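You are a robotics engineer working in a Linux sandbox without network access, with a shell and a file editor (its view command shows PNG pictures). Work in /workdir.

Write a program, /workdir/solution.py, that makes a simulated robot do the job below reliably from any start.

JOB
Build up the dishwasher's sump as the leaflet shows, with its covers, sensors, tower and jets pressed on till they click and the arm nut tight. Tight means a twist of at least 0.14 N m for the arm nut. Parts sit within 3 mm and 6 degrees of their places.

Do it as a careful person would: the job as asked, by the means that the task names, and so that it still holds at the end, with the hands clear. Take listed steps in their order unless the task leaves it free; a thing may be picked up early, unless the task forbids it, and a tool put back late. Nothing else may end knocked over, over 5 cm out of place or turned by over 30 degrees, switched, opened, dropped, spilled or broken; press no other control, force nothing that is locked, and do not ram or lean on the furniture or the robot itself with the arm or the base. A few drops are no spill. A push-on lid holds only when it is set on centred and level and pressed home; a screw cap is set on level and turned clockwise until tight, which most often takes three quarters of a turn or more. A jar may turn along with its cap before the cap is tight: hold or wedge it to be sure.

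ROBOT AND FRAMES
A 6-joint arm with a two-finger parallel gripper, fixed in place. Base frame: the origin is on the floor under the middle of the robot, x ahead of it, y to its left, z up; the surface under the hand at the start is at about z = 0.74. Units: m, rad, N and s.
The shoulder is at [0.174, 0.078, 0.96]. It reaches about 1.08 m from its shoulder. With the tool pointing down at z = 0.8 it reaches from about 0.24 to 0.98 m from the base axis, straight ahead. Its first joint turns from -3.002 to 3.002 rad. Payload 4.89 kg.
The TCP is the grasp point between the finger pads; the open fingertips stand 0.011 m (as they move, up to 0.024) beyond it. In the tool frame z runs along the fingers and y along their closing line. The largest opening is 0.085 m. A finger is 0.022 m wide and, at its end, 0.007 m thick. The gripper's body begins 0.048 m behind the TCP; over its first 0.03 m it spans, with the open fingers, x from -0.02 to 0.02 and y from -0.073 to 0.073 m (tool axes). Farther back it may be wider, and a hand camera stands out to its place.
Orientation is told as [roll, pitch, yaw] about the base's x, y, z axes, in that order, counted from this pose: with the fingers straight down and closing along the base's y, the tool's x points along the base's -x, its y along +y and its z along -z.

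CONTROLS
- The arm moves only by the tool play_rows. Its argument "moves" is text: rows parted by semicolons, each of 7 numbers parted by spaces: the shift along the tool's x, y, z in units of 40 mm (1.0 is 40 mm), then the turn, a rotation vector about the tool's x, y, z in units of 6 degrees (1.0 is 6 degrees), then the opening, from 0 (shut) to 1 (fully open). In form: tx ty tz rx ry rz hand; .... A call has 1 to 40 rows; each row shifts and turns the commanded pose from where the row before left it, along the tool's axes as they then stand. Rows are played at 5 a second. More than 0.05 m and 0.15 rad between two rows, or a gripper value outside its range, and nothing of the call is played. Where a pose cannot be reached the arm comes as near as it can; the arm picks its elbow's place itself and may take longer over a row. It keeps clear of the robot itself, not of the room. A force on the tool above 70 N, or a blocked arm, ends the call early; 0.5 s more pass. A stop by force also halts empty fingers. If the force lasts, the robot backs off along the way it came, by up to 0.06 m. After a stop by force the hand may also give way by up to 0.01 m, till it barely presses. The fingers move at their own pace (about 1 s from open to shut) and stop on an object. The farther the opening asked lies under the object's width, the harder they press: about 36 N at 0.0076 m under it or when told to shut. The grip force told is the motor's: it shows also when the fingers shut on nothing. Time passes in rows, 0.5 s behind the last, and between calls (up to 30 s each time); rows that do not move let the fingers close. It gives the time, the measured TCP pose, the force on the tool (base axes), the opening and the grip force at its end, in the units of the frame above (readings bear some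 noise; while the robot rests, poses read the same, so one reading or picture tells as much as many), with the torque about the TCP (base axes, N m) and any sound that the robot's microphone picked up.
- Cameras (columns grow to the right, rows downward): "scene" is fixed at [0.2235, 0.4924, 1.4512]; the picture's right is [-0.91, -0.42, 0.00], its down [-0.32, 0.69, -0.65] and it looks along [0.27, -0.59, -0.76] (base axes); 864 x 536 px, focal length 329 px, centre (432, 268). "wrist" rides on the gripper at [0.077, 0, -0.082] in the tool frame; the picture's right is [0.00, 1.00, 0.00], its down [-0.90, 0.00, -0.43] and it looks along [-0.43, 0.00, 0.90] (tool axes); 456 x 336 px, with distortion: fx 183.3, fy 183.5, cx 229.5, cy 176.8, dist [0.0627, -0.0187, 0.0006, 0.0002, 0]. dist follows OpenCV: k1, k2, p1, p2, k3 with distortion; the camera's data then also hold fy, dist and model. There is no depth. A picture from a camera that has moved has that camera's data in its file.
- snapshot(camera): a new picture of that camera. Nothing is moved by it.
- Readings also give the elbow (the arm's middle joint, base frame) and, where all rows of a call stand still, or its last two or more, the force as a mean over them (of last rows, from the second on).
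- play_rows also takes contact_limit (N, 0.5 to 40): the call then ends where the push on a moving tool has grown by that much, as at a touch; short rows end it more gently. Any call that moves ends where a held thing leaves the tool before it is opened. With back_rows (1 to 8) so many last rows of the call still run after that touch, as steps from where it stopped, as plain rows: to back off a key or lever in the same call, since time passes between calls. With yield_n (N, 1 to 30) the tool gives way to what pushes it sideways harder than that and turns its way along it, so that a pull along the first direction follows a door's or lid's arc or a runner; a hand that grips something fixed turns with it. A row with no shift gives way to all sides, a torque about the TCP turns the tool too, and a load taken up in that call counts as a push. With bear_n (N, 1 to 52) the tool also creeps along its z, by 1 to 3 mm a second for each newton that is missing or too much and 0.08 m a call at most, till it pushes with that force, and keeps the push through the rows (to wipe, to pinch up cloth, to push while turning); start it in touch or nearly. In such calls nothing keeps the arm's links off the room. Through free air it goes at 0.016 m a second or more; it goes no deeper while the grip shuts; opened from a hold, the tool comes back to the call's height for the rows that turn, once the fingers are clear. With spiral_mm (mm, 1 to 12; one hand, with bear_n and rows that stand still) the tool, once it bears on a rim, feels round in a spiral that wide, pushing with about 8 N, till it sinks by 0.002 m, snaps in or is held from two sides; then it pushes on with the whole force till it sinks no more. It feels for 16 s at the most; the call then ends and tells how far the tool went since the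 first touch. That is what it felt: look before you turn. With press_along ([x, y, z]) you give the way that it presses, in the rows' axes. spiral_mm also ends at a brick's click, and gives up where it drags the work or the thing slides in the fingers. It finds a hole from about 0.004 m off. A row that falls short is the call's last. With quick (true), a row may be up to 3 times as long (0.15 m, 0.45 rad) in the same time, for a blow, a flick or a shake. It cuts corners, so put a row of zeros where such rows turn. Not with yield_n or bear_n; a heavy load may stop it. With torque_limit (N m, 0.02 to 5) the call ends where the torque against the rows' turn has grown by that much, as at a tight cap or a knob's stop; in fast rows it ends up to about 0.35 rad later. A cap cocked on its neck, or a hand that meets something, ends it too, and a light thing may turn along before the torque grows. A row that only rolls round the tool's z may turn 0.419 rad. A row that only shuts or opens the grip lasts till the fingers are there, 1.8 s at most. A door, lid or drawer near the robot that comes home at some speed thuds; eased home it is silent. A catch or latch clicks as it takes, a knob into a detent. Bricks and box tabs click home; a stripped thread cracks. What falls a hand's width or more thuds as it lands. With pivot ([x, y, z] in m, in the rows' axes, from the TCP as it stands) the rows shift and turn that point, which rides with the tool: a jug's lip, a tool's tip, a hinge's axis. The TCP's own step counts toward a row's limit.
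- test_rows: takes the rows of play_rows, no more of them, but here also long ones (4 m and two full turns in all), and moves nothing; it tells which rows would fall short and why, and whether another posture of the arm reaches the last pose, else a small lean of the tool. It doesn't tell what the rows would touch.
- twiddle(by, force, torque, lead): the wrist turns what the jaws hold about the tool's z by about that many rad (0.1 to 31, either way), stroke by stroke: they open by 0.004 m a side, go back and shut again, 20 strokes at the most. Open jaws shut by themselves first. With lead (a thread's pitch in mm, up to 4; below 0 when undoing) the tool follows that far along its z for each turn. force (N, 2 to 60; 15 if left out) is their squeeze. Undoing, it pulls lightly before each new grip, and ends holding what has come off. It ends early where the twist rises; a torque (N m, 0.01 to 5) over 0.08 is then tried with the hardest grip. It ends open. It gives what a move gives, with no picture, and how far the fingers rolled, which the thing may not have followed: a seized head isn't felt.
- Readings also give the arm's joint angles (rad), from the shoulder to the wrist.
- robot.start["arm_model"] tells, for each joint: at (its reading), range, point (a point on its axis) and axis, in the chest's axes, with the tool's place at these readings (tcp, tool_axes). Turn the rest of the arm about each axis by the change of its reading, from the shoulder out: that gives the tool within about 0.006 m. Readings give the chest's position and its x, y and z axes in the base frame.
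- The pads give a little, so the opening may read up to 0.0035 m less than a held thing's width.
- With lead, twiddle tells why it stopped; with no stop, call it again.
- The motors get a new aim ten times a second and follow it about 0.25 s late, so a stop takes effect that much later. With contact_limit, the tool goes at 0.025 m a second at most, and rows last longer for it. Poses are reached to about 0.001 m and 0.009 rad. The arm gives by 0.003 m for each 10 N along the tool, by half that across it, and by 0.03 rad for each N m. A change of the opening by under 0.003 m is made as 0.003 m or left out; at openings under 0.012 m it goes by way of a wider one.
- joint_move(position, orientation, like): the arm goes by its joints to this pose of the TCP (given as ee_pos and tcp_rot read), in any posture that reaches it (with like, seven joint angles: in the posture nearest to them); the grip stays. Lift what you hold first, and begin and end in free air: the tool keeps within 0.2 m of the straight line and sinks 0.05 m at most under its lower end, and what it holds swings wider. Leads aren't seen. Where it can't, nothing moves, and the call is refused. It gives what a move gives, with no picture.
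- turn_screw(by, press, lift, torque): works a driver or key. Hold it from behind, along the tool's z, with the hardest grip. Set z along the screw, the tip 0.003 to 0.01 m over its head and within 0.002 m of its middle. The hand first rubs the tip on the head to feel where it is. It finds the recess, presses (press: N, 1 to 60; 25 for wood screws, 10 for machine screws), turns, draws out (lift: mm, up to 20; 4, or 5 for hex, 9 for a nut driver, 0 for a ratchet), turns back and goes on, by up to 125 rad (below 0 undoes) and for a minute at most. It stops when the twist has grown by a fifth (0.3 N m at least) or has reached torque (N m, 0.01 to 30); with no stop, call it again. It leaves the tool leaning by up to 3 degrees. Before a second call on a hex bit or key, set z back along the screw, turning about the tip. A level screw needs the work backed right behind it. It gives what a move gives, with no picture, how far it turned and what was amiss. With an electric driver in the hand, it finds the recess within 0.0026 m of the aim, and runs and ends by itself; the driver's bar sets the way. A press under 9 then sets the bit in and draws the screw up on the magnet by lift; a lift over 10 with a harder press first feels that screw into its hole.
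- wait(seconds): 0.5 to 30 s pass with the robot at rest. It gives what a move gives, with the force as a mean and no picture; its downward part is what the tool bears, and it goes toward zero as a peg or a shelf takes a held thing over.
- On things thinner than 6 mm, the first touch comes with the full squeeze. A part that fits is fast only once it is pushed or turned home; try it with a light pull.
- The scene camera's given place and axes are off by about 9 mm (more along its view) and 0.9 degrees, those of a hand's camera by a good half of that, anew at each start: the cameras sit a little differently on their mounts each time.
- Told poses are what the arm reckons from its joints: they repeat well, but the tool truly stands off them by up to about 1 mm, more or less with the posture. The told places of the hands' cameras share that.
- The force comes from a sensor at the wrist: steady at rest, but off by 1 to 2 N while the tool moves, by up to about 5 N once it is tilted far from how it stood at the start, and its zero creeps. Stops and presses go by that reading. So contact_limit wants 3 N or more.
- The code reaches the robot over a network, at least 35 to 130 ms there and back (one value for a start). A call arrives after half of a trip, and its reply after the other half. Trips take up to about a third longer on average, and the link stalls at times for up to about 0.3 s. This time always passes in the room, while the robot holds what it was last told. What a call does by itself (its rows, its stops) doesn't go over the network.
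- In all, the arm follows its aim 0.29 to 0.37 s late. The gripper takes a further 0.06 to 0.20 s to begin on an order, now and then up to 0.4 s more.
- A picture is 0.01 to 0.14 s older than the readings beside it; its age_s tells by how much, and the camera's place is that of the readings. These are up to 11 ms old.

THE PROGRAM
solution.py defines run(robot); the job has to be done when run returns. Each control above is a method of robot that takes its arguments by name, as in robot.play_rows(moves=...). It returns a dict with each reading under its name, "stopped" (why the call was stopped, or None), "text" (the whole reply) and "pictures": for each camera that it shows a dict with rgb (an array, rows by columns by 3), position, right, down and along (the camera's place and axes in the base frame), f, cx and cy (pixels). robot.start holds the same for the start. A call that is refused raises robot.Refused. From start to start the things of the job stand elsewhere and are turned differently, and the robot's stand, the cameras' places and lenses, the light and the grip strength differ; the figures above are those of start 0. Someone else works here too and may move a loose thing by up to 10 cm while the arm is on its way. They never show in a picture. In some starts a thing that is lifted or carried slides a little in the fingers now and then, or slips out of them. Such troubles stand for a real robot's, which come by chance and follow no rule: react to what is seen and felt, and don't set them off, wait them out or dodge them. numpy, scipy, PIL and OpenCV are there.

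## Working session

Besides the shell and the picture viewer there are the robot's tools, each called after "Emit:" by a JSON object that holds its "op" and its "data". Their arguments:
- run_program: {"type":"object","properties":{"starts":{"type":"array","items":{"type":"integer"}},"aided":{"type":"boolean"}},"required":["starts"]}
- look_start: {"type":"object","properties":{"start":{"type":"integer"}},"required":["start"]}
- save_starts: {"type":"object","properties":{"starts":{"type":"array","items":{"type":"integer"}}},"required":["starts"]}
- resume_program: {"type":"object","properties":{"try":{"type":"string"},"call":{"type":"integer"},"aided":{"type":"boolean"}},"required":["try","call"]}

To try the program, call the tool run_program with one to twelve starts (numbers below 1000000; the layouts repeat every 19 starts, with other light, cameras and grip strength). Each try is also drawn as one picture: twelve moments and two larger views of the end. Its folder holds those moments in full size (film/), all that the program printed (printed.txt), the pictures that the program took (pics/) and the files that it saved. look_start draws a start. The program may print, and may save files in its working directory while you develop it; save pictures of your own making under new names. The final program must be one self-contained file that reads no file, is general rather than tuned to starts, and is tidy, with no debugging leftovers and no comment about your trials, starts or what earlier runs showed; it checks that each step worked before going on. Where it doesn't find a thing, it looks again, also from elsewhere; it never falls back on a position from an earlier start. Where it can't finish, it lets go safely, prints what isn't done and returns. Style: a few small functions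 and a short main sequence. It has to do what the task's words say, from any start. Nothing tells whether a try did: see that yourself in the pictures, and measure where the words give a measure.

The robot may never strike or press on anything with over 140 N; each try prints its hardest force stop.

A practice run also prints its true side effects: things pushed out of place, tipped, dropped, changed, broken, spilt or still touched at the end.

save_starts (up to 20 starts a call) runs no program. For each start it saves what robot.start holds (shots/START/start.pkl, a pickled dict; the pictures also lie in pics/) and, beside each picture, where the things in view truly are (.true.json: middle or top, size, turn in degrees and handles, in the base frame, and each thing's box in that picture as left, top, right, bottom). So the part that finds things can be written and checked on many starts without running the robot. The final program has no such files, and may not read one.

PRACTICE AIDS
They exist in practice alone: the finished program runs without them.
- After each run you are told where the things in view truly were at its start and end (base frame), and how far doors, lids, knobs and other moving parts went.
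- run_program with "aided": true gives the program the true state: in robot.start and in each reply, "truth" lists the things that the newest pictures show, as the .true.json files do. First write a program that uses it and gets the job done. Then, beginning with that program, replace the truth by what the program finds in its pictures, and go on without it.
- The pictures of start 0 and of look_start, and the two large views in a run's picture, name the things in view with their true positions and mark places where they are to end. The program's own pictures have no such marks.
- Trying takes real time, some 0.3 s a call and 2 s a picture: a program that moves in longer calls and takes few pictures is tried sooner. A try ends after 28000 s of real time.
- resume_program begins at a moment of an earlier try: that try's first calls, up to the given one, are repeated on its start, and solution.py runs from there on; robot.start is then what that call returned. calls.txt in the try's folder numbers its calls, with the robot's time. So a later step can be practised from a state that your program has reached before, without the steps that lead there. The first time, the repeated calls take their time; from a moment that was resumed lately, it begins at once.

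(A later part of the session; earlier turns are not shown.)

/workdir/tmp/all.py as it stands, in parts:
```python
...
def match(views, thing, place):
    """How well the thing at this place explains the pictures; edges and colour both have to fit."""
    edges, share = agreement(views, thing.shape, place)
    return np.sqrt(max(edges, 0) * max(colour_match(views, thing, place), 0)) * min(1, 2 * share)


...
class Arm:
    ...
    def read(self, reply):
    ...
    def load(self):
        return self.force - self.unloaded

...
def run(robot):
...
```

Emit:
{"op": "run_program", "data": {"starts": [124,125,126,127,128,129,130,131,132,133,134,135]}}

```text
start 124: the program ran to its end; ended at 823 s after 403 calls; force stops 0; side effects: none; picture: runs/037_start124/film.png
truly, at the start (base frame, m): dishwasher sump middle [0.67, 0.33, 0.767], turned -90.0 degrees; check valve middle [0.705, -0.18, 0.753], turned 5.0 degrees; drain rotor middle [0.73, 0.122, 0.758], turned -90.0 degrees; flood float middle [0.624, 0.091, 0.754], turned 114.0 degrees; diverter gear middle [0.818, -0.067, 0.748], turned -90.0 degrees; diverter disc middle [0.818, 0.005, 0.751], turned -90.0 degrees; fine filter middle [0.672, 0.636, 0.768], turned -123.0 degrees; flat screen middle [0.805, 0.59, 0.758], turned -90.0 degrees; coarse filter middle [0.685, 0.548, 0.766], turned -90.0 degrees; arm bearing middle [0.592, 0.65, 0.747], turned -90.0 degrees; short spray arm middle [0.71, 0.718, 0.755], turned 0.0 degrees; valve cap middle [0.628, -0.19, 0.75], turned -137.0 degrees; drain cover middle [0.713, 0.039, 0.754], turned 131.0 degrees; float stop middle [0.735, -0.089, 0.751], turned -109.0 degrees; soil sensor middle [0.78, -0.168, 0.753], turned 57.0 degrees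; heat probe middle [0.63, -0.125, 0.747], turned 41.0 degrees
truly, at the end (base frame, m): dishwasher sump middle [0.67, 0.33, 0.767], turned -90.0 degrees; flood float middle [0.74, 0.294, 0.77], turned 114.0 degrees; fine filter middle [0.671, 0.407, 0.785], turned -125.0 degrees; flat screen middle [0.671, 0.374, 0.802], turned -91.0 degrees; coarse filter middle [0.672, 0.407, 0.805], turned -91.0 degrees; short spray arm middle [0.669, 0.331, 0.845], turned 91.0 degrees; valve cap middle [0.7, 0.23, 0.782], turned -137.0 degrees; drain cover middle [0.622, 0.242, 0.783], turned 131.0 degrees; float stop middle [0.74, 0.294, 0.792], turned -110.0 degrees; soil sensor middle [0.598, 0.325, 0.775], turned 57.0 degrees; heat probe middle [0.598, 0.39, 0.776], turned 40.0 degrees; spray tower middle [0.67, 0.33, 0.816], turned -92.0 degrees; arm nut middle [0.67, 0.33, 0.858], turned -129.0 degrees; end jet middle [0.667, 0.453, 0.855], turned -157.0 degrees; end jet middle [0.672, 0.209, 0.855], turned -90.0 degrees; blue valve tray middle [0.71, 0.03, 0.747], turned -90.0 degrees
sim 823 wall 4086 X pinch [621. 442. 108. -71.   0.  90.] True False 26.8 [-0.7  0.1 -0.2] 107.8
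The sump is built up.

start 125: the program ran to its end; ended at 822 s after 415 calls; force stops 0; side effects: none; picture: runs/037_start125/film.png
truly, at the start (base frame, m): dishwasher sump middle [0.675, 0.335, 0.767], turned -98.0 degrees; check valve middle [0.71, 0.057, 0.757], turned -105.0 degrees; drain rotor middle [0.779, 0.137, 0.758], turned -109.0 degrees; flood float middle [0.72, 0.123, 0.754], turned 33.0 degrees; diverter gear middle [0.868, -0.067, 0.748], turned -90.0 degrees; diverter disc middle [0.868, 0.005, 0.751], turned -90.0 degrees; fine filter middle [0.735, 0.635, 0.768], turned -90.0 degrees; flat screen middle [0.855, 0.59, 0.758], turned -90.0 degrees; coarse filter middle [0.735, 0.548, 0.766], turned -90.0 degrees; arm bearing middle [0.667, 0.629, 0.747], turned -36.0 degrees; short spray arm middle [0.76, 0.718, 0.755], turned 0.0 degrees; valve cap middle [0.661, -0.009, 0.754], turned 39.0 degrees; drain cover middle [0.78, 0.055, 0.754], turned -90.0 degrees; float stop middle [0.886, -0.157, 0.747], turned 138.0 degrees; soil sensor middle [0.724, -0.172, 0.753], turned 13.0 degrees; heat probe middle [0.73, -0.009, 0.751], turned 60.0 degrees
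truly, at the end (base frame, m): dishwasher sump middle [0.675, 0.335, 0.767], turned -98.0 degrees; flood float middle [0.74, 0.29, 0.77], turned 40.0 degrees; fine filter middle [0.685, 0.41, 0.785], turned -83.0 degrees; flat screen middle [0.68, 0.378, 0.802], turned -98.0 degrees; coarse filter middle [0.685, 0.41, 0.805], turned -98.0 degrees; short spray arm middle [0.675, 0.336, 0.845], turned 83.0 degrees; valve cap middle [0.691, 0.232, 0.782], turned 46.0 degrees; drain cover middle [0.615, 0.254, 0.783], turned -83.0 degrees; float stop middle [0.739, 0.29, 0.792], turned 146.0 degrees; soil sensor middle [0.603, 0.34, 0.775], turned 20.0 degrees; heat probe middle [0.612, 0.404, 0.776], turned 68.0 degrees; spray tower middle [0.675, 0.335, 0.816], turned -85.0 degrees; arm nut middle [0.675, 0.335, 0.858], turned -38.0 degrees; end jet middle [0.659, 0.215, 0.855], turned 141.0 degrees; end jet middle [0.69, 0.457, 0.855], turned -82.0 degrees; blue valve tray middle [0.76, 0.03, 0.747], turned -90.0 degrees
sim 822 wall 3836 X pinch [642. 453. 108. 101.   0. -90.] True False 26.4 [-0.1  0.   0.3] 107.7
The sump is built up.

start 126: the program ran to its end; ended at 811 s after 414 calls; force stops 0; side effects: none; picture: runs/037_start126/film.png
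truly, at the start (base frame, m): dishwasher sump middle [0.66, 0.327, 0.767], turned -87.0 degrees; check valve middle [0.608, -0.181, 0.753], turned -131.0 degrees; drain rotor middle [0.715, 0.13, 0.758], turned 97.0 degrees; flood float middle [0.655, 0.115, 0.754], turned -90.0 degrees; diverter gear middle [0.818, -0.067, 0.748], turned -90.0 degrees; diverter disc middle [0.818, 0.005, 0.751], turned -90.0 degrees; fine filter middle [0.685, 0.635, 0.768], turned -90.0 degrees; flat screen middle [0.805, 0.59, 0.758], turned -90.0 degrees; coarse filter middle [0.685, 0.548, 0.766], turned -90.0 degrees; arm bearing middle [0.605, 0.545, 0.747], turned -68.0 degrees; short spray arm middle [0.71, 0.718, 0.755], turned 0.0 degrees; valve cap middle [0.685, -0.192, 0.75], turned -96.0 degrees; drain cover middle [0.721, 0.057, 0.754], turned 145.0 degrees; float stop middle [0.711, -0.012, 0.751], turned 107.0 degrees; soil sensor middle [0.799, -0.159, 0.753], turned -77.0 degrees; heat probe middle [0.743, -0.138, 0.747], turned -93.0 degrees
truly, at the end (base frame, m): dishwasher sump middle [0.66, 0.327, 0.767], turned -87.0 degrees; flood float middle [0.731, 0.295, 0.77], turned -87.0 degrees; flat screen middle [0.659, 0.37, 0.802], turned -87.0 degrees; coarse filter middle [0.657, 0.404, 0.805], turned -87.0 degrees; short spray arm middle [0.659, 0.327, 0.845], turned 93.0 degrees; valve cap middle [0.695, 0.229, 0.782], turned -93.0 degrees; drain cover middle [0.616, 0.237, 0.783], turned 148.0 degrees; float stop middle [0.731, 0.295, 0.792], turned 110.0 degrees; soil sensor middle [0.588, 0.318, 0.775], turned -74.0 degrees; heat probe middle [0.585, 0.383, 0.776], turned -102.0 degrees; arm nut middle [0.66, 0.327, 0.858], turned -12.0 degrees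; end jet middle [0.666, 0.206, 0.855], turned -166.0 degrees; end jet middle [0.652, 0.449, 0.855], turned -82.0 degrees; blue valve tray middle [0.71, 0.03, 0.747], turned -90.0 degrees; sump leaflet middle [0.989, 0.357, 0.873], turned -91.0 degrees
sim 811 wall 3792 X pinch [603. 436. 108. -67.   0.  90.] True False 26.2 [-0.2  0.2  0. ] 108.6
The sump is built up.

start 127: the program ran to its end; ended at 831 s after 423 calls; force stops 0; side effects: none; picture: runs/037_start127/film.png
truly, at the start (base frame, m): dishwasher sump middle [0.648, 0.277, 0.767], turned -90.0 degrees; check valve middle [0.682, -0.049, 0.757], turned -171.0 degrees; drain rotor middle [0.73, 0.072, 0.758], turned -90.0 degrees; flood float middle [0.672, 0.051, 0.754], turned 92.0 degrees; diverter gear middle [0.818, -0.117, 0.748], turned -90.0 degrees; diverter disc middle [0.818, -0.045, 0.751], turned -90.0 degrees; fine filter middle [0.709, 0.584, 0.768], turned -106.0 degrees; flat screen middle [0.805, 0.54, 0.758], turned -90.0 degrees; coarse filter middle [0.685, 0.498, 0.766], turned -90.0 degrees; arm bearing middle [0.612, 0.473, 0.747], turned -43.0 degrees; short spray arm middle [0.71, 0.668, 0.755], turned 0.0 degrees; valve cap middle [0.637, -0.231, 0.75], turned 148.0 degrees; drain cover middle [0.73, 0.005, 0.754], turned -90.0 degrees; float stop middle [0.732, -0.083, 0.751], turned 159.0 degrees; soil sensor middle [0.79, -0.188, 0.753], turned -111.0 degrees; heat probe middle [0.846, -0.211, 0.747], turned 44.0 degrees
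truly, at the end (base frame, m): dishwasher sump middle [0.648, 0.277, 0.767], turned -90.0 degrees; flood float middle [0.717, 0.241, 0.77], turned 92.0 degrees; flat screen middle [0.648, 0.32, 0.802], turned -90.0 degrees; coarse filter middle [0.648, 0.353, 0.805], turned -90.0 degrees; short spray arm middle [0.648, 0.277, 0.845], turned -90.0 degrees; valve cap middle [0.678, 0.177, 0.782], turned 148.0 degrees; drain cover middle [0.6, 0.189, 0.783], turned -90.0 degrees; float stop middle [0.718, 0.24, 0.792], turned 159.0 degrees; soil sensor middle [0.576, 0.272, 0.775], turned -111.0 degrees; heat probe middle [0.576, 0.337, 0.776], turned 45.0 degrees; spray tower middle [0.648, 0.277, 0.816], turned -92.0 degrees; arm nut middle [0.648, 0.277, 0.858], turned -54.0 degrees; end jet middle [0.648, 0.155, 0.855], turned -90.0 degrees; blue valve tray middle [0.71, -0.02, 0.747], turned -90.0 degrees; sump leaflet middle [0.979, 0.335, 0.873], turned -91.0 degrees
sim 830 wall 3826 X pinch [596. 388. 108. 110.   0. -90.] True False 26.2 [ 0.  -0.1 -0.1] 108.4
The sump is built up.

start 128: the program ran to its end; ended at 739 s after 397 calls; force stops 0; side effects: none; picture: runs/037_start128/film.png
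truly, at the start (base frame, m): dishwasher sump middle [0.64, 0.229, 0.767], turned -99.0 degrees; check valve middle [0.62, -0.057, 0.757], turned 85.0 degrees; drain rotor middle [0.73, 0.022, 0.758], turned -90.0 degrees; flood float middle [0.661, 0.035, 0.754], turned 42.0 degrees; diverter gear middle [0.818, -0.167, 0.748], turned -90.0 degrees; diverter disc middle [0.818, -0.095, 0.751], turned -90.0 degrees; fine filter middle [0.703, 0.536, 0.768], turned 128.0 degrees; flat screen middle [0.805, 0.49, 0.758], turned -90.0 degrees; coarse filter middle [0.685, 0.448, 0.766], turned -90.0 degrees; arm bearing middle [0.576, 0.542, 0.747], turned -29.0 degrees; short spray arm middle [0.71, 0.618, 0.755], turned 0.0 degrees; valve cap middle [0.711, -0.13, 0.754], turned 135.0 degrees; drain cover middle [0.698, -0.065, 0.754], turned 115.0 degrees; float stop middle [0.714, -0.269, 0.747], turned 106.0 degrees; soil sensor middle [0.804, -0.245, 0.753], turned -103.0 degrees; heat probe middle [0.606, -0.128, 0.751], turned -45.0 degrees
truly, at the end (base frame, m): dishwasher sump middle [0.64, 0.229, 0.767], turned -99.0 degrees; flood float middle [0.704, 0.181, 0.77], turned 48.0 degrees; fine filter middle [0.653, 0.304, 0.785], turned 134.0 degrees; flat screen middle [0.646, 0.271, 0.802], turned -99.0 degrees; coarse filter middle [0.652, 0.304, 0.805], turned -99.0 degrees; short spray arm middle [0.64, 0.229, 0.845], turned 81.0 degrees; valve cap middle [0.653, 0.125, 0.782], turned 141.0 degrees; drain cover middle [0.578, 0.15, 0.783], turned 121.0 degrees; float stop middle [0.703, 0.182, 0.792], turned 113.0 degrees; soil sensor middle [0.568, 0.235, 0.775], turned -112.0 degrees; heat probe middle [0.579, 0.299, 0.776], turned -84.0 degrees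; spray tower middle [0.64, 0.229, 0.816], turned -100.0 degrees; arm nut middle [0.64, 0.229, 0.858], turned 106.0 degrees; end jet middle [0.62, 0.109, 0.855], turned -97.0 degrees; end jet middle [0.659, 0.35, 0.855], turned -84.0 degrees; blue valve tray middle [0.71, -0.07, 0.747], turned -90.0 degrees
sim 739 wall 3676 X pinch [609. 348. 108. -80.   0.  90.] True False 26.9 [ 0.  -0.1 -0.3] 108.1
The sump is built up.

start 129: the program ran to its end; ended at 783 s after 422 calls; force stops 0; side effects: none; picture: runs/037_start129/film.png
truly, at the start (base frame, m): dishwasher sump middle [0.669, 0.29, 0.767], turned -89.0 degrees; check valve middle [0.863, -0.226, 0.753], turned -82.0 degrees; drain rotor middle [0.776, 0.096, 0.758], turned 10.0 degrees; flood float middle [0.705, 0.065, 0.754], turned -90.0 degrees; diverter gear middle [0.868, -0.117, 0.748], turned -90.0 degrees; diverter disc middle [0.868, -0.045, 0.751], turned -90.0 degrees; fine filter middle [0.735, 0.585, 0.768], turned -90.0 degrees; flat screen middle [0.855, 0.54, 0.758], turned -90.0 degrees; coarse filter middle [0.735, 0.498, 0.766], turned -90.0 degrees; arm bearing middle [0.642, 0.6, 0.747], turned -90.0 degrees; short spray arm middle [0.76, 0.668, 0.755], turned 0.0 degrees; valve cap middle [0.747, -0.241, 0.75], turned -146.0 degrees; drain cover middle [0.78, 0.005, 0.754], turned -90.0 degrees; float stop middle [0.703, -0.177, 0.747], turned 131.0 degrees; soil sensor middle [0.762, -0.102, 0.757], turned 115.0 degrees; heat probe middle [0.695, -0.213, 0.747], turned 178.0 degrees
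truly, at the end (base frame, m): dishwasher sump middle [0.669, 0.29, 0.767], turned -89.0 degrees; flood float middle [0.74, 0.255, 0.77], turned -89.0 degrees; fine filter middle [0.668, 0.366, 0.785], turned -89.0 degrees; flat screen middle [0.669, 0.333, 0.802], turned -89.0 degrees; coarse filter middle [0.667, 0.366, 0.805], turned -89.0 degrees; short spray arm middle [0.668, 0.29, 0.845], turned -89.0 degrees; valve cap middle [0.701, 0.19, 0.782], turned -144.0 degrees; drain cover middle [0.623, 0.201, 0.783], turned -89.0 degrees; float stop middle [0.74, 0.255, 0.792], turned 133.0 degrees; soil sensor middle [0.597, 0.283, 0.775], turned 116.0 degrees; heat probe middle [0.596, 0.348, 0.776], turned -163.0 degrees; spray tower middle [0.669, 0.29, 0.816], turned -91.0 degrees; arm nut middle [0.669, 0.29, 0.858], turned -47.0 degrees; end jet middle [0.671, 0.168, 0.855], turned 162.0 degrees; end jet middle [0.666, 0.412, 0.855], turned -85.0 degrees; blue valve tray middle [0.76, -0.02, 0.747], turned -90.0 degrees
sim 783 wall 3736 X pinch [616. 400. 108. -69.   0.  90.] True False 26.5 [ 0.4  0.2 -1.3] 108.0
The sump is built up.

start 130: the program ran to its end; ended at 772 s after 420 calls; force stops 0; side effects: none; picture: runs/037_start130/film.png
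truly, at the start (base frame, m): dishwasher sump middle [0.717, 0.336, 0.767], turned -90.0 degrees; check valve middle [0.656, -0.018, 0.757], turned 68.0 degrees; drain rotor middle [0.768, 0.131, 0.758], turned -17.0 degrees; flood float middle [0.713, 0.136, 0.754], turned 81.0 degrees; diverter gear middle [0.868, -0.067, 0.748], turned -90.0 degrees; diverter disc middle [0.868, 0.005, 0.751], turned -90.0 degrees; fine filter middle [0.712, 0.629, 0.768], turned 84.0 degrees; flat screen middle [0.855, 0.59, 0.758], turned -90.0 degrees; coarse filter middle [0.735, 0.548, 0.766], turned -90.0 degrees; arm bearing middle [0.665, 0.533, 0.747], turned 64.0 degrees; short spray arm middle [0.76, 0.718, 0.755], turned 0.0 degrees; valve cap middle [0.68, -0.122, 0.75], turned 27.0 degrees; drain cover middle [0.764, 0.01, 0.754], turned 164.0 degrees; float stop middle [0.758, -0.047, 0.751], turned 1.0 degrees; soil sensor middle [0.754, -0.123, 0.753], turned -160.0 degrees; heat probe middle [0.713, -0.201, 0.747], turned -96.0 degrees
truly, at the end (base frame, m): dishwasher sump middle [0.717, 0.336, 0.767], turned -90.0 degrees; flood float middle [0.787, 0.299, 0.77], turned 79.0 degrees; fine filter middle [0.718, 0.412, 0.785], turned 83.0 degrees; flat screen middle [0.717, 0.38, 0.802], turned -90.0 degrees; coarse filter middle [0.718, 0.413, 0.805], turned -91.0 degrees; short spray arm middle [0.717, 0.335, 0.845], turned -21.0 degrees; valve cap middle [0.746, 0.236, 0.782], turned 26.0 degrees; drain cover middle [0.668, 0.248, 0.783], turned 164.0 degrees; float stop middle [0.787, 0.3, 0.792], turned 0.0 degrees; soil sensor middle [0.645, 0.331, 0.775], turned -162.0 degrees; heat probe middle [0.645, 0.396, 0.777], turned -90.0 degrees; spray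 tower middle [0.717, 0.336, 0.816], turned -93.0 degrees; arm nut middle [0.719, 0.336, 0.868], turned -36.0 degrees; end jet middle [0.661, 0.085, 0.75], turned 75.0 degrees; end jet middle [0.64, 0.035, 0.75], turned -90.0 degrees; sump leaflet middle [1.037, 0.351, 0.873], turned -88.0 degrees
sim 772 wall 4395 Stopped: the nut does not come tight. Not fitted: first end jet, second end jet.

start 131: the program ran to its end; ended at 852 s after 434 calls; force stops 0; side effects: none; picture: runs/037_start131/film.png
truly, at the start (base frame, m): dishwasher sump middle [0.635, 0.285, 0.767], turned -86.0 degrees; check valve middle [0.675, -0.02, 0.757], turned 92.0 degrees; drain rotor middle [0.74, 0.062, 0.758], turned -61.0 degrees; flood float middle [0.655, 0.065, 0.754], turned -90.0 degrees; diverter gear middle [0.818, -0.117, 0.748], turned -90.0 degrees; diverter disc middle [0.818, -0.045, 0.751], turned -90.0 degrees; fine filter middle [0.701, 0.591, 0.768], turned 11.0 degrees; flat screen middle [0.805, 0.54, 0.758], turned -90.0 degrees; coarse filter middle [0.685, 0.498, 0.766], turned -90.0 degrees; arm bearing middle [0.592, 0.6, 0.747], turned -90.0 degrees; short spray arm middle [0.71, 0.668, 0.755], turned 0.0 degrees; valve cap middle [0.673, -0.245, 0.75], turned 35.0 degrees; drain cover middle [0.73, 0.005, 0.754], turned -90.0 degrees; float stop middle [0.703, -0.093, 0.751], turned 38.0 degrees; soil sensor middle [0.782, -0.207, 0.753], turned -42.0 degrees; heat probe middle [0.621, 0.007, 0.751], turned -27.0 degrees
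truly, at the end (base frame, m): dishwasher sump middle [0.635, 0.285, 0.767], turned -86.0 degrees; flood float middle [0.708, 0.254, 0.77], turned -86.0 degrees; fine filter middle [0.629, 0.361, 0.785], turned 15.0 degrees; flat screen middle [0.631, 0.328, 0.802], turned -85.0 degrees; coarse filter middle [0.629, 0.36, 0.805], turned -86.0 degrees; short spray arm middle [0.634, 0.285, 0.845], turned -85.0 degrees; valve cap middle [0.672, 0.187, 0.782], turned 39.0 degrees; drain cover middle [0.594, 0.193, 0.783], turned -86.0 degrees; float stop middle [0.707, 0.254, 0.792], turned 40.0 degrees; soil sensor middle [0.564, 0.274, 0.775], turned -35.0 degrees; heat probe middle [0.559, 0.339, 0.777], turned -36.0 degrees; spray tower middle [0.635, 0.285, 0.816], turned -88.0 degrees; arm nut middle [0.635, 0.285, 0.858], turned -54.0 degrees; end jet middle [0.623, 0.407, 0.855], turned 114.0 degrees; end jet middle [0.645, 0.164, 0.855], turned -96.0 degrees; blue valve tray middle [0.71, -0.02, 0.747], turned -90.0 degrees
sim 852 wall 3918 X pinch [576. 392. 108. -66.   0.  90.] True False 27.0 [ 0.4  0.1 -2.2] 108.7
The sump is built up.

start 132: the program ran to its end; ended at 849 s after 461 calls; force stops 0; side effects: none; picture: runs/037_start132/film.png
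truly, at the start (base frame, m): dishwasher sump middle [0.699, 0.335, 0.767], turned -83.0 degrees; check valve middle [0.695, -0.136, 0.753], turned 87.0 degrees; drain rotor middle [0.762, 0.109, 0.758], turned 155.0 degrees; flood float middle [0.705, 0.115, 0.754], turned -90.0 degrees; diverter gear middle [0.868, -0.067, 0.748], turned -90.0 degrees; diverter disc middle [0.868, 0.005, 0.751], turned -90.0 degrees; fine filter middle [0.701, 0.647, 0.768], turned -90.0 degrees; flat screen middle [0.855, 0.59, 0.758], turned -90.0 degrees; coarse filter middle [0.748, 0.549, 0.766], turned -6.0 degrees; arm bearing middle [0.642, 0.65, 0.747], turned -90.0 degrees; short spray arm middle [0.76, 0.718, 0.755], turned 0.0 degrees; valve cap middle [0.748, -0.053, 0.754], turned -120.0 degrees; drain cover middle [0.78, 0.055, 0.754], turned -90.0 degrees; soil sensor middle [0.786, -0.005, 0.757], turned 100.0 degrees; heat probe middle [0.753, -0.169, 0.747], turned -67.0 degrees; spray tower middle [0.865, 0.102, 0.788], turned -90.0 degrees
truly, at the end (base frame, m): dishwasher sump middle [0.699, 0.335, 0.767], turned -83.0 degrees; flood float middle [0.774, 0.307, 0.77], turned -83.0 degrees; fine filter middle [0.69, 0.409, 0.785], turned -83.0 degrees; flat screen middle [0.694, 0.376, 0.802], turned -83.0 degrees; coarse filter middle [0.691, 0.409, 0.805], turned -83.0 degrees; short spray arm middle [0.698, 0.335, 0.845], turned 97.0 degrees; valve cap middle [0.742, 0.239, 0.782], turned -113.0 degrees; drain cover middle [0.663, 0.241, 0.783], turned -82.0 degrees; float stop middle [0.773, 0.308, 0.792], turned 31.0 degrees; soil sensor middle [0.628, 0.32, 0.775], turned 108.0 degrees; heat probe middle [0.62, 0.385, 0.776], turned -51.0 degrees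; spray tower middle [0.699, 0.335, 0.816], turned -85.0 degrees; arm nut middle [0.699, 0.335, 0.858], turned 122.0 degrees; end jet middle [0.684, 0.456, 0.855], turned -94.0 degrees; end jet middle [0.713, 0.214, 0.855], turned -98.0 degrees; blue valve tray middle [0.76, 0.03, 0.747], turned -90.0 degrees
sim 849 wall 3933 X pinch [636. 438. 108. 117.   0. -90.] True False 26.4 [-0.1 -0.1  0.2] 108.2
The sump is built up.

start 133: the program ran to its end; ended at 848 s after 445 calls; force stops 0; side effects: none; picture: runs/037_start133/film.png
truly, at the start (base frame, m): dishwasher sump middle [0.648, 0.182, 0.767], turned -87.0 degrees; check valve middle [0.612, -0.233, 0.757], turned 26.0 degrees; drain rotor middle [0.73, -0.028, 0.758], turned -90.0 degrees; flood float middle [0.664, -0.013, 0.754], turned 49.0 degrees; diverter gear middle [0.824, -0.283, 0.744], turned 13.0 degrees; diverter disc middle [0.818, -0.145, 0.751], turned -90.0 degrees; fine filter middle [0.671, 0.481, 0.768], turned -109.0 degrees; flat screen middle [0.805, 0.44, 0.758], turned -90.0 degrees; coarse filter middle [0.685, 0.398, 0.766], turned -90.0 degrees; arm bearing middle [0.59, 0.519, 0.747], turned 93.0 degrees; short spray arm middle [0.71, 0.568, 0.755], turned 0.0 degrees; valve cap middle [0.767, -0.32, 0.75], turned -39.0 degrees; drain cover middle [0.727, -0.111, 0.754], turned 169.0 degrees; float stop middle [0.668, -0.299, 0.747], turned 151.0 degrees; soil sensor middle [0.708, -0.231, 0.757], turned -3.0 degrees; heat probe middle [0.72, -0.19, 0.751], turned 80.0 degrees
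truly, at the end (base frame, m): dishwasher sump middle [0.648, 0.182, 0.767], turned -87.0 degrees; flood float middle [0.72, 0.149, 0.77], turned 51.0 degrees; fine filter middle [0.644, 0.257, 0.785], turned -107.0 degrees; flat screen middle [0.646, 0.225, 0.802], turned -87.0 degrees; coarse filter middle [0.645, 0.257, 0.805], turned -88.0 degrees; short spray arm middle [0.647, 0.183, 0.845], turned -86.0 degrees; valve cap middle [0.683, 0.084, 0.782], turned -36.0 degrees; drain cover middle [0.604, 0.092, 0.783], turned 171.0 degrees; float stop middle [0.719, 0.15, 0.792], turned 153.0 degrees; soil sensor middle [0.576, 0.174, 0.775], turned 0.0 degrees; heat probe middle [0.573, 0.238, 0.776], turned -162.0 degrees; spray tower middle [0.648, 0.182, 0.816], turned -89.0 degrees; arm nut middle [0.648, 0.182, 0.858], turned -61.0 degrees; end jet middle [0.655, 0.061, 0.855], turned -111.0 degrees; end jet middle [0.639, 0.304, 0.855], turned -84.0 degrees; blue valve tray middle [0.71, -0.12, 0.747], turned -90.0 degrees
sim 848 wall 3995 X pinch [592. 289. 108. 113.   0. -90.] True False 26.9 [-0.2 -0.1 -1. ] 108.5
The sump is built up.

start 134: the program ran to its end; ended at 1042 s after 482 calls; force stops 0; side effects: none; picture: runs/037_start134/film.png
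truly, at the start (base frame, m): dishwasher sump middle [0.742, 0.284, 0.767], turned -85.0 degrees; check valve middle [0.78, -0.035, 0.757], turned -139.0 degrees; drain rotor middle [0.816, 0.085, 0.758], turned 19.0 degrees; flood float middle [0.755, 0.065, 0.754], turned -90.0 degrees; diverter gear middle [0.918, -0.117, 0.748], turned -90.0 degrees; diverter disc middle [0.918, -0.045, 0.751], turned -90.0 degrees; fine filter middle [0.785, 0.585, 0.768], turned -90.0 degrees; flat screen middle [0.905, 0.54, 0.758], turned -90.0 degrees; coarse filter middle [0.785, 0.498, 0.766], turned -90.0 degrees; arm bearing middle [0.718, 0.597, 0.747], turned 76.0 degrees; short spray arm middle [0.81, 0.668, 0.755], turned 0.0 degrees; valve cap middle [0.91, -0.205, 0.75], turned 49.0 degrees; drain cover middle [0.83, 0.005, 0.754], turned -90.0 degrees; float stop middle [0.854, -0.205, 0.747], turned -148.0 degrees; soil sensor middle [0.726, -0.054, 0.757], turned -134.0 degrees; heat probe middle [0.793, -0.072, 0.751], turned -91.0 degrees
truly, at the end (base frame, m): dishwasher sump middle [0.742, 0.284, 0.767], turned -85.0 degrees; flood float middle [0.816, 0.254, 0.77], turned -85.0 degrees; fine filter middle [0.735, 0.359, 0.785], turned -86.0 degrees; flat screen middle [0.737, 0.326, 0.802], turned -84.0 degrees; coarse filter middle [0.736, 0.359, 0.805], turned -85.0 degrees; short spray arm middle [0.742, 0.284, 0.845], turned 96.0 degrees; valve cap middle [0.78, 0.187, 0.782], turned 52.0 degrees; drain cover middle [0.702, 0.192, 0.783], turned -85.0 degrees; float stop middle [0.815, 0.254, 0.792], turned -143.0 degrees; soil sensor middle [0.671, 0.273, 0.775], turned -146.0 degrees; heat probe middle [0.665, 0.338, 0.776], turned -83.0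 degrees; spray tower middle [0.742, 0.284, 0.816], turned -85.0 degrees; arm nut middle [0.742, 0.285, 0.868], turned 46.0 degrees; end jet middle [0.675, 0.073, 0.75], turned -91.0 degrees; end jet middle [0.69, -0.015, 0.75], turned -90.0 degrees; sump leaflet middle [1.088, 0.268, 0.873], turned -88.0 degrees
sim 1042 wall 5464 arm nut: it does not sit right
Stopped: the nut does not come tight. Not fitted: first end jet, second end jet.

start 135: the program ran to its end; ended at 765 s after 410 calls; force stops 0; side effects: none; picture: runs/037_start135/film.png
truly, at the start (base frame, m): dishwasher sump middle [0.656, 0.188, 0.767], turned -95.0 degrees; check valve middle [0.613, -0.173, 0.757], turned -75.0 degrees; drain rotor middle [0.73, -0.028, 0.758], turned -90.0 degrees; flood float middle [0.655, -0.035, 0.754], turned -90.0 degrees; diverter gear middle [0.818, -0.217, 0.748], turned -90.0 degrees; diverter disc middle [0.818, -0.145, 0.751], turned -90.0 degrees; fine filter middle [0.681, 0.488, 0.768], turned -89.0 degrees; flat screen middle [0.802, 0.445, 0.758], turned -89.0 degrees; coarse filter middle [0.708, 0.391, 0.766], turned -112.0 degrees; arm bearing middle [0.604, 0.368, 0.747], turned -105.0 degrees; short spray arm middle [0.705, 0.572, 0.755], turned 1.0 degrees; valve cap middle [0.683, -0.204, 0.754], turned -106.0 degrees; drain cover middle [0.73, -0.095, 0.754], turned -90.0 degrees; float stop middle [0.732, -0.312, 0.747], turned 168.0 degrees; soil sensor middle [0.722, -0.146, 0.757], turned 89.0 degrees; heat probe middle [0.618, -0.296, 0.747], turned -110.0 degrees
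truly, at the end (base frame, m): dishwasher sump middle [0.656, 0.188, 0.767], turned -95.0 degrees; flood float middle [0.722, 0.146, 0.77], turned -95.0 degrees; fine filter middle [0.663, 0.263, 0.785], turned -94.0 degrees; flat screen middle [0.66, 0.231, 0.802], turned -95.0 degrees; coarse filter middle [0.663, 0.264, 0.805], turned -95.0 degrees; short spray arm middle [0.656, 0.188, 0.845], turned 85.0 degrees; valve cap middle [0.676, 0.085, 0.782], turned -112.0 degrees; drain cover middle [0.6, 0.105, 0.783], turned -102.0 degrees; float stop middle [0.722, 0.145, 0.792], turned 162.0 degrees; soil sensor middle [0.584, 0.189, 0.775], turned 84.0 degrees; heat probe middle [0.59, 0.254, 0.776], turned -108.0 degrees; spray tower middle [0.656, 0.188, 0.816], turned -98.0 degrees; arm nut middle [0.656, 0.188, 0.858], turned -74.0 degrees; end jet middle [0.666, 0.31, 0.855], turned -132.0 degrees; end jet middle [0.646, 0.067, 0.855], turned -96.0 degrees; blue valve tray middle [0.71, -0.12, 0.747], turned -90.0 degrees
sim 765 wall 3674 X pinch [616. 303. 108. -76.   0.  90.] True False 26.5 [-0.1  0.  -0.2] 107.8
The sump is built up.
```

```bash
cd /workdir; cp tmp/solution_run032.py solution.py; for s in 130 134; do echo == $s; n=$(grep -n "grip arm nut" runs/037_start$s/log.txt | head -1 | cut -d: -f1); tail -n +$n runs/037_start$s/log.txt | grep -v '^   #' | cut -c1-150 | head -60; done
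```

```text
== 130
  grip arm nut [642.9 589.6  30.3 -30.    0. ] 43 True [717. 335. 147. 165.   0.] [ 0.   0.  26.3] 0
  hold arm nut 0.26 0.38 1 1
  sump 0.44 [-0.   0.3] -0.02
  miss [0.4 0.2]
  miss [0.4 0.2]
  miss [-0.3 -0.5]
  miss [-0.3  1. ]
  miss [-0.6 -0.6]
  seated arm nut 0.11 [ 0.5  2.2 -0. ] 0
  X spin 94.3 [-2.6 -1.   5.7] 6 False
  close arm nut 0.13 [707.7 333.2  94. ] -90.2 0 shift [ -9.5  -1.9 -16. ]
  identify arm nut []
  identify arm nut []
  identify arm nut [(0.67, [523.0, 425.0, 0.0], 0)]
  close arm nut 0.63 [522.9 424.7   0. ] -0.0 0 shift [ 0.2 -0.1  0. ]
  grip arm nut [522.9 424.7  26.3   0.    0. ] 43 True [717. 335. 147. 165.   0.] [ 0.   0.  26.3] 0
  hold arm nut 0.37 0.37 0 0
  sump 0.28 [-0.2  0.3] -0.09
  miss [-0.  -0.1]
  seated arm nut 0.39 [-0.3  0.  -0. ] 0
  X spin 119.9 [0.1 1.  4.6] 9 False
  X spin 119.8 [ 1.4 -0.4  7.4] 12 False
  X spin 119.9 [-0.8  1.3  7.4] 15 False
  X spin 119.6 [1.4 1.7 8.3] 18 False
  X spin 119.5 [-0.3 -0.6  6.9] 20 False
  X spin 119.3 [-1.2  0.5  7.4] 20 False
  X spin 119.3 [ 0.1 -1.4  3.8] 20 False
  X spin 119.6 [ 2.1 -0.1  3.2] 20 False
  X spin 119.8 [ 1.4 -0.2  3.9] 20 False
  X spin 119.6 [1.7 0.8 3.9] 20 False
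  X spin 119.6 [-0.9  0.5  5.1] 20 False
  X spin 119.6 [ 0.7 -1.1  3.7] 20 False
  X spin 119.5 [0.3 1.3 5.7] 20 False
  X spin 119.4 [-0.5 -0.6  6.2] 20 False
  X spin 119.4 [1.4 0.1 6.2] 20 False
  X spin 119.4 [-2.   0.4  4.3] 20 False
  X spin 119.4 [1.6 0.9 5.5] 20 False
  X spin 119.6 [ 2.5 -0.5  4.9] 20 False
Stopped: the nut does not come tight. Not fitted: first end jet, second end jet.
== 134
  grip arm nut [702.3 495.9  30.3 -60.    0. ] 43 True [743. 283. 147. 155.   0.] [-0.   0.  26.3] 0
  hold arm nut 0.24 0.35 1 1
  sump 0.37 [0.1 0. ] -0.03
  miss [-0.2  0.5]
  miss [-0.2  0.5]
  miss [ 0.3 -0.7]
  miss [-0.4 -0.5]
  miss [-0.1  0.6]
  seated arm nut 0.07 [7.5 9.5 0. ] 0.12
arm nut: it does not sit right
  close arm nut 0.16 [775.3 296.  114.9] -148.3 121 shift [ 17.1  15.7 -17.2]
  identify arm nut [(0.46, [817.0, 430.0, 28.0], 131), (0.45, [782.0, 332.0, 64.0], 99), (0.3, [864.0, 421.0, 15.0], 50)]
  close arm nut 0.21 [813.4 442.7   8. ] -92.2 82 shift [ -4.2  11.3 -14.4]
  identify arm nut [(0.43, [981.0, 471.0, 22.0], 81), (0.35, [948.0, 456.0, 44.0], 81), (0.41, [713.0, 402.0, 62.0], 123), (0.33, [968.0, 319.0, 20.0]
  close arm nut 0.32 [998.2 477.8  14.2] 111.2 79 shift [16.4  6.9 -7.6]
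  identify arm nut []
  identify arm nut []
  identify arm nut [(0.45, [540.0, 278.0, 16.0], 91), (0.41, [646.0, 327.0, 23.0], 108), (0.33, [975.0, 133.0, 64.0], 140), (0.34, [700.0, 278.0, 56.0
  close arm nut 0.48 [554.7 284.5  14.8] -155.5 90 shift [ 0.7 -0.  -1.2]
  grip arm nut [531.  273.7  28.3  24.5 -45. ] 43 False [544. 299.  26.  -0.  45.] [-8.9 -0.  27.9] 0
  close arm nut 0.62 [531.9 298.5   0. ] -0.0 0 shift [ 1.8 -0.7  0. ]
  grip arm nut [531.9 298.5  26.3 -60.    0. ] 43 True [743. 283. 147. 155.   0.] [-0.   0.  26.3] 0
  hold arm nut 0.33 0.33 0 0
  sump 0.36 [0.1 0.1] 0.03
  miss [-0.1 -0.3]
  seated arm nut 0.35 [-0.4  0.5 -0. ] 0
  X spin 120.4 [ 0.5 -0.5  6.8] 9 False
  X spin 120.2 [0.7 0.5 6.6] 12 False
  X spin 120.0 [0.4 0.4 7.1] 15 False
  X spin 119.8 [ 0.3 -0.6  6.9] 18 False
  X spin 120.2 [ 0.3 -0.7  7.2] 20 False
  X spin 119.9 [ 1.5 -0.4  5.3] 20 False
  X spin 119.9 [-0.1 -0.3  5.3] 20 False
  X spin 120.1 [-1.1 -0.4  5.9] 20 False
  X spin 120.1 [ 1.2 -0.4  4. ] 20 False
  X spin 119.9 [0.7 0.  5.4] 20 False
  X spin 120.1 [1.6 0.5 3.1] 20 False
  X spin 120.1 [ 1.3 -2.2  3.2] 20 False
  X spin 120.1 [-1.6 -1.8  3.8] 20 False
  X spin 119.8 [ 2.  -1.3  2.8] 20 False
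  X spin 120.0 [-0.8 -0.2  5. ] 20 False
  X spin 120.0 [0.7 0.7 3.2] 20 False
  X spin 120.0 [-0.3 -0.9  5.7] 20 False
  X spin 120.0 [1.2 0.3 5.1] 20 False
Stopped: the nut does not come tight. Not fitted: first end jet, second end jet.
```

```bash
cd /workdir; cat > tmp/nutpics.py <<'E'
import sys,pickle,re,cv2,numpy as np
def crops(run):
    rec=pickle.load(open(f'runs/{run}/rec.pkl','rb'))
    lines=open(f'runs/{run}/log.txt').read().split('\n')
    last=None; out=[]
    for l in lines:
        m=re.match(r'   #(\d+) .*snap',l)
        if m: last=int(m.group(1))
        if re.match(r'  (close|hold|seated) arm nut',l):
            im=cv2.cvtColor(np.asarray(rec[last][2]['pictures']['wrist']['rgb']).astype(np.uint8),cv2.COLOR_RGB2BGR)
            im=(255*(im/255.)**0.6).astype(np.uint8)
            c=cv2.resize(im[140:260,170:290],None,fx=2.5,fy=2.5,interpolation=cv2.INTER_CUBIC)
            cv2.putText(c,f'{run[-3:]} #{last} '+l.split()[0]+' '+l.split()[3],(3,18),0,0.55,(0,255,255),2); out.append(c)
    return out
ims=sum((crops(r) for r in sys.argv[1:]),[])
while len(ims)%6: ims.append(ims[0]*0)
cv2.imwrite('tmp/nut.png',np.vstack([np.hstack(ims[i:i+6]) for i in range(0,len(ims),6)]))
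E
python tmp/nutpics.py 037_start130 037_start134
```

```text
(no output)
```

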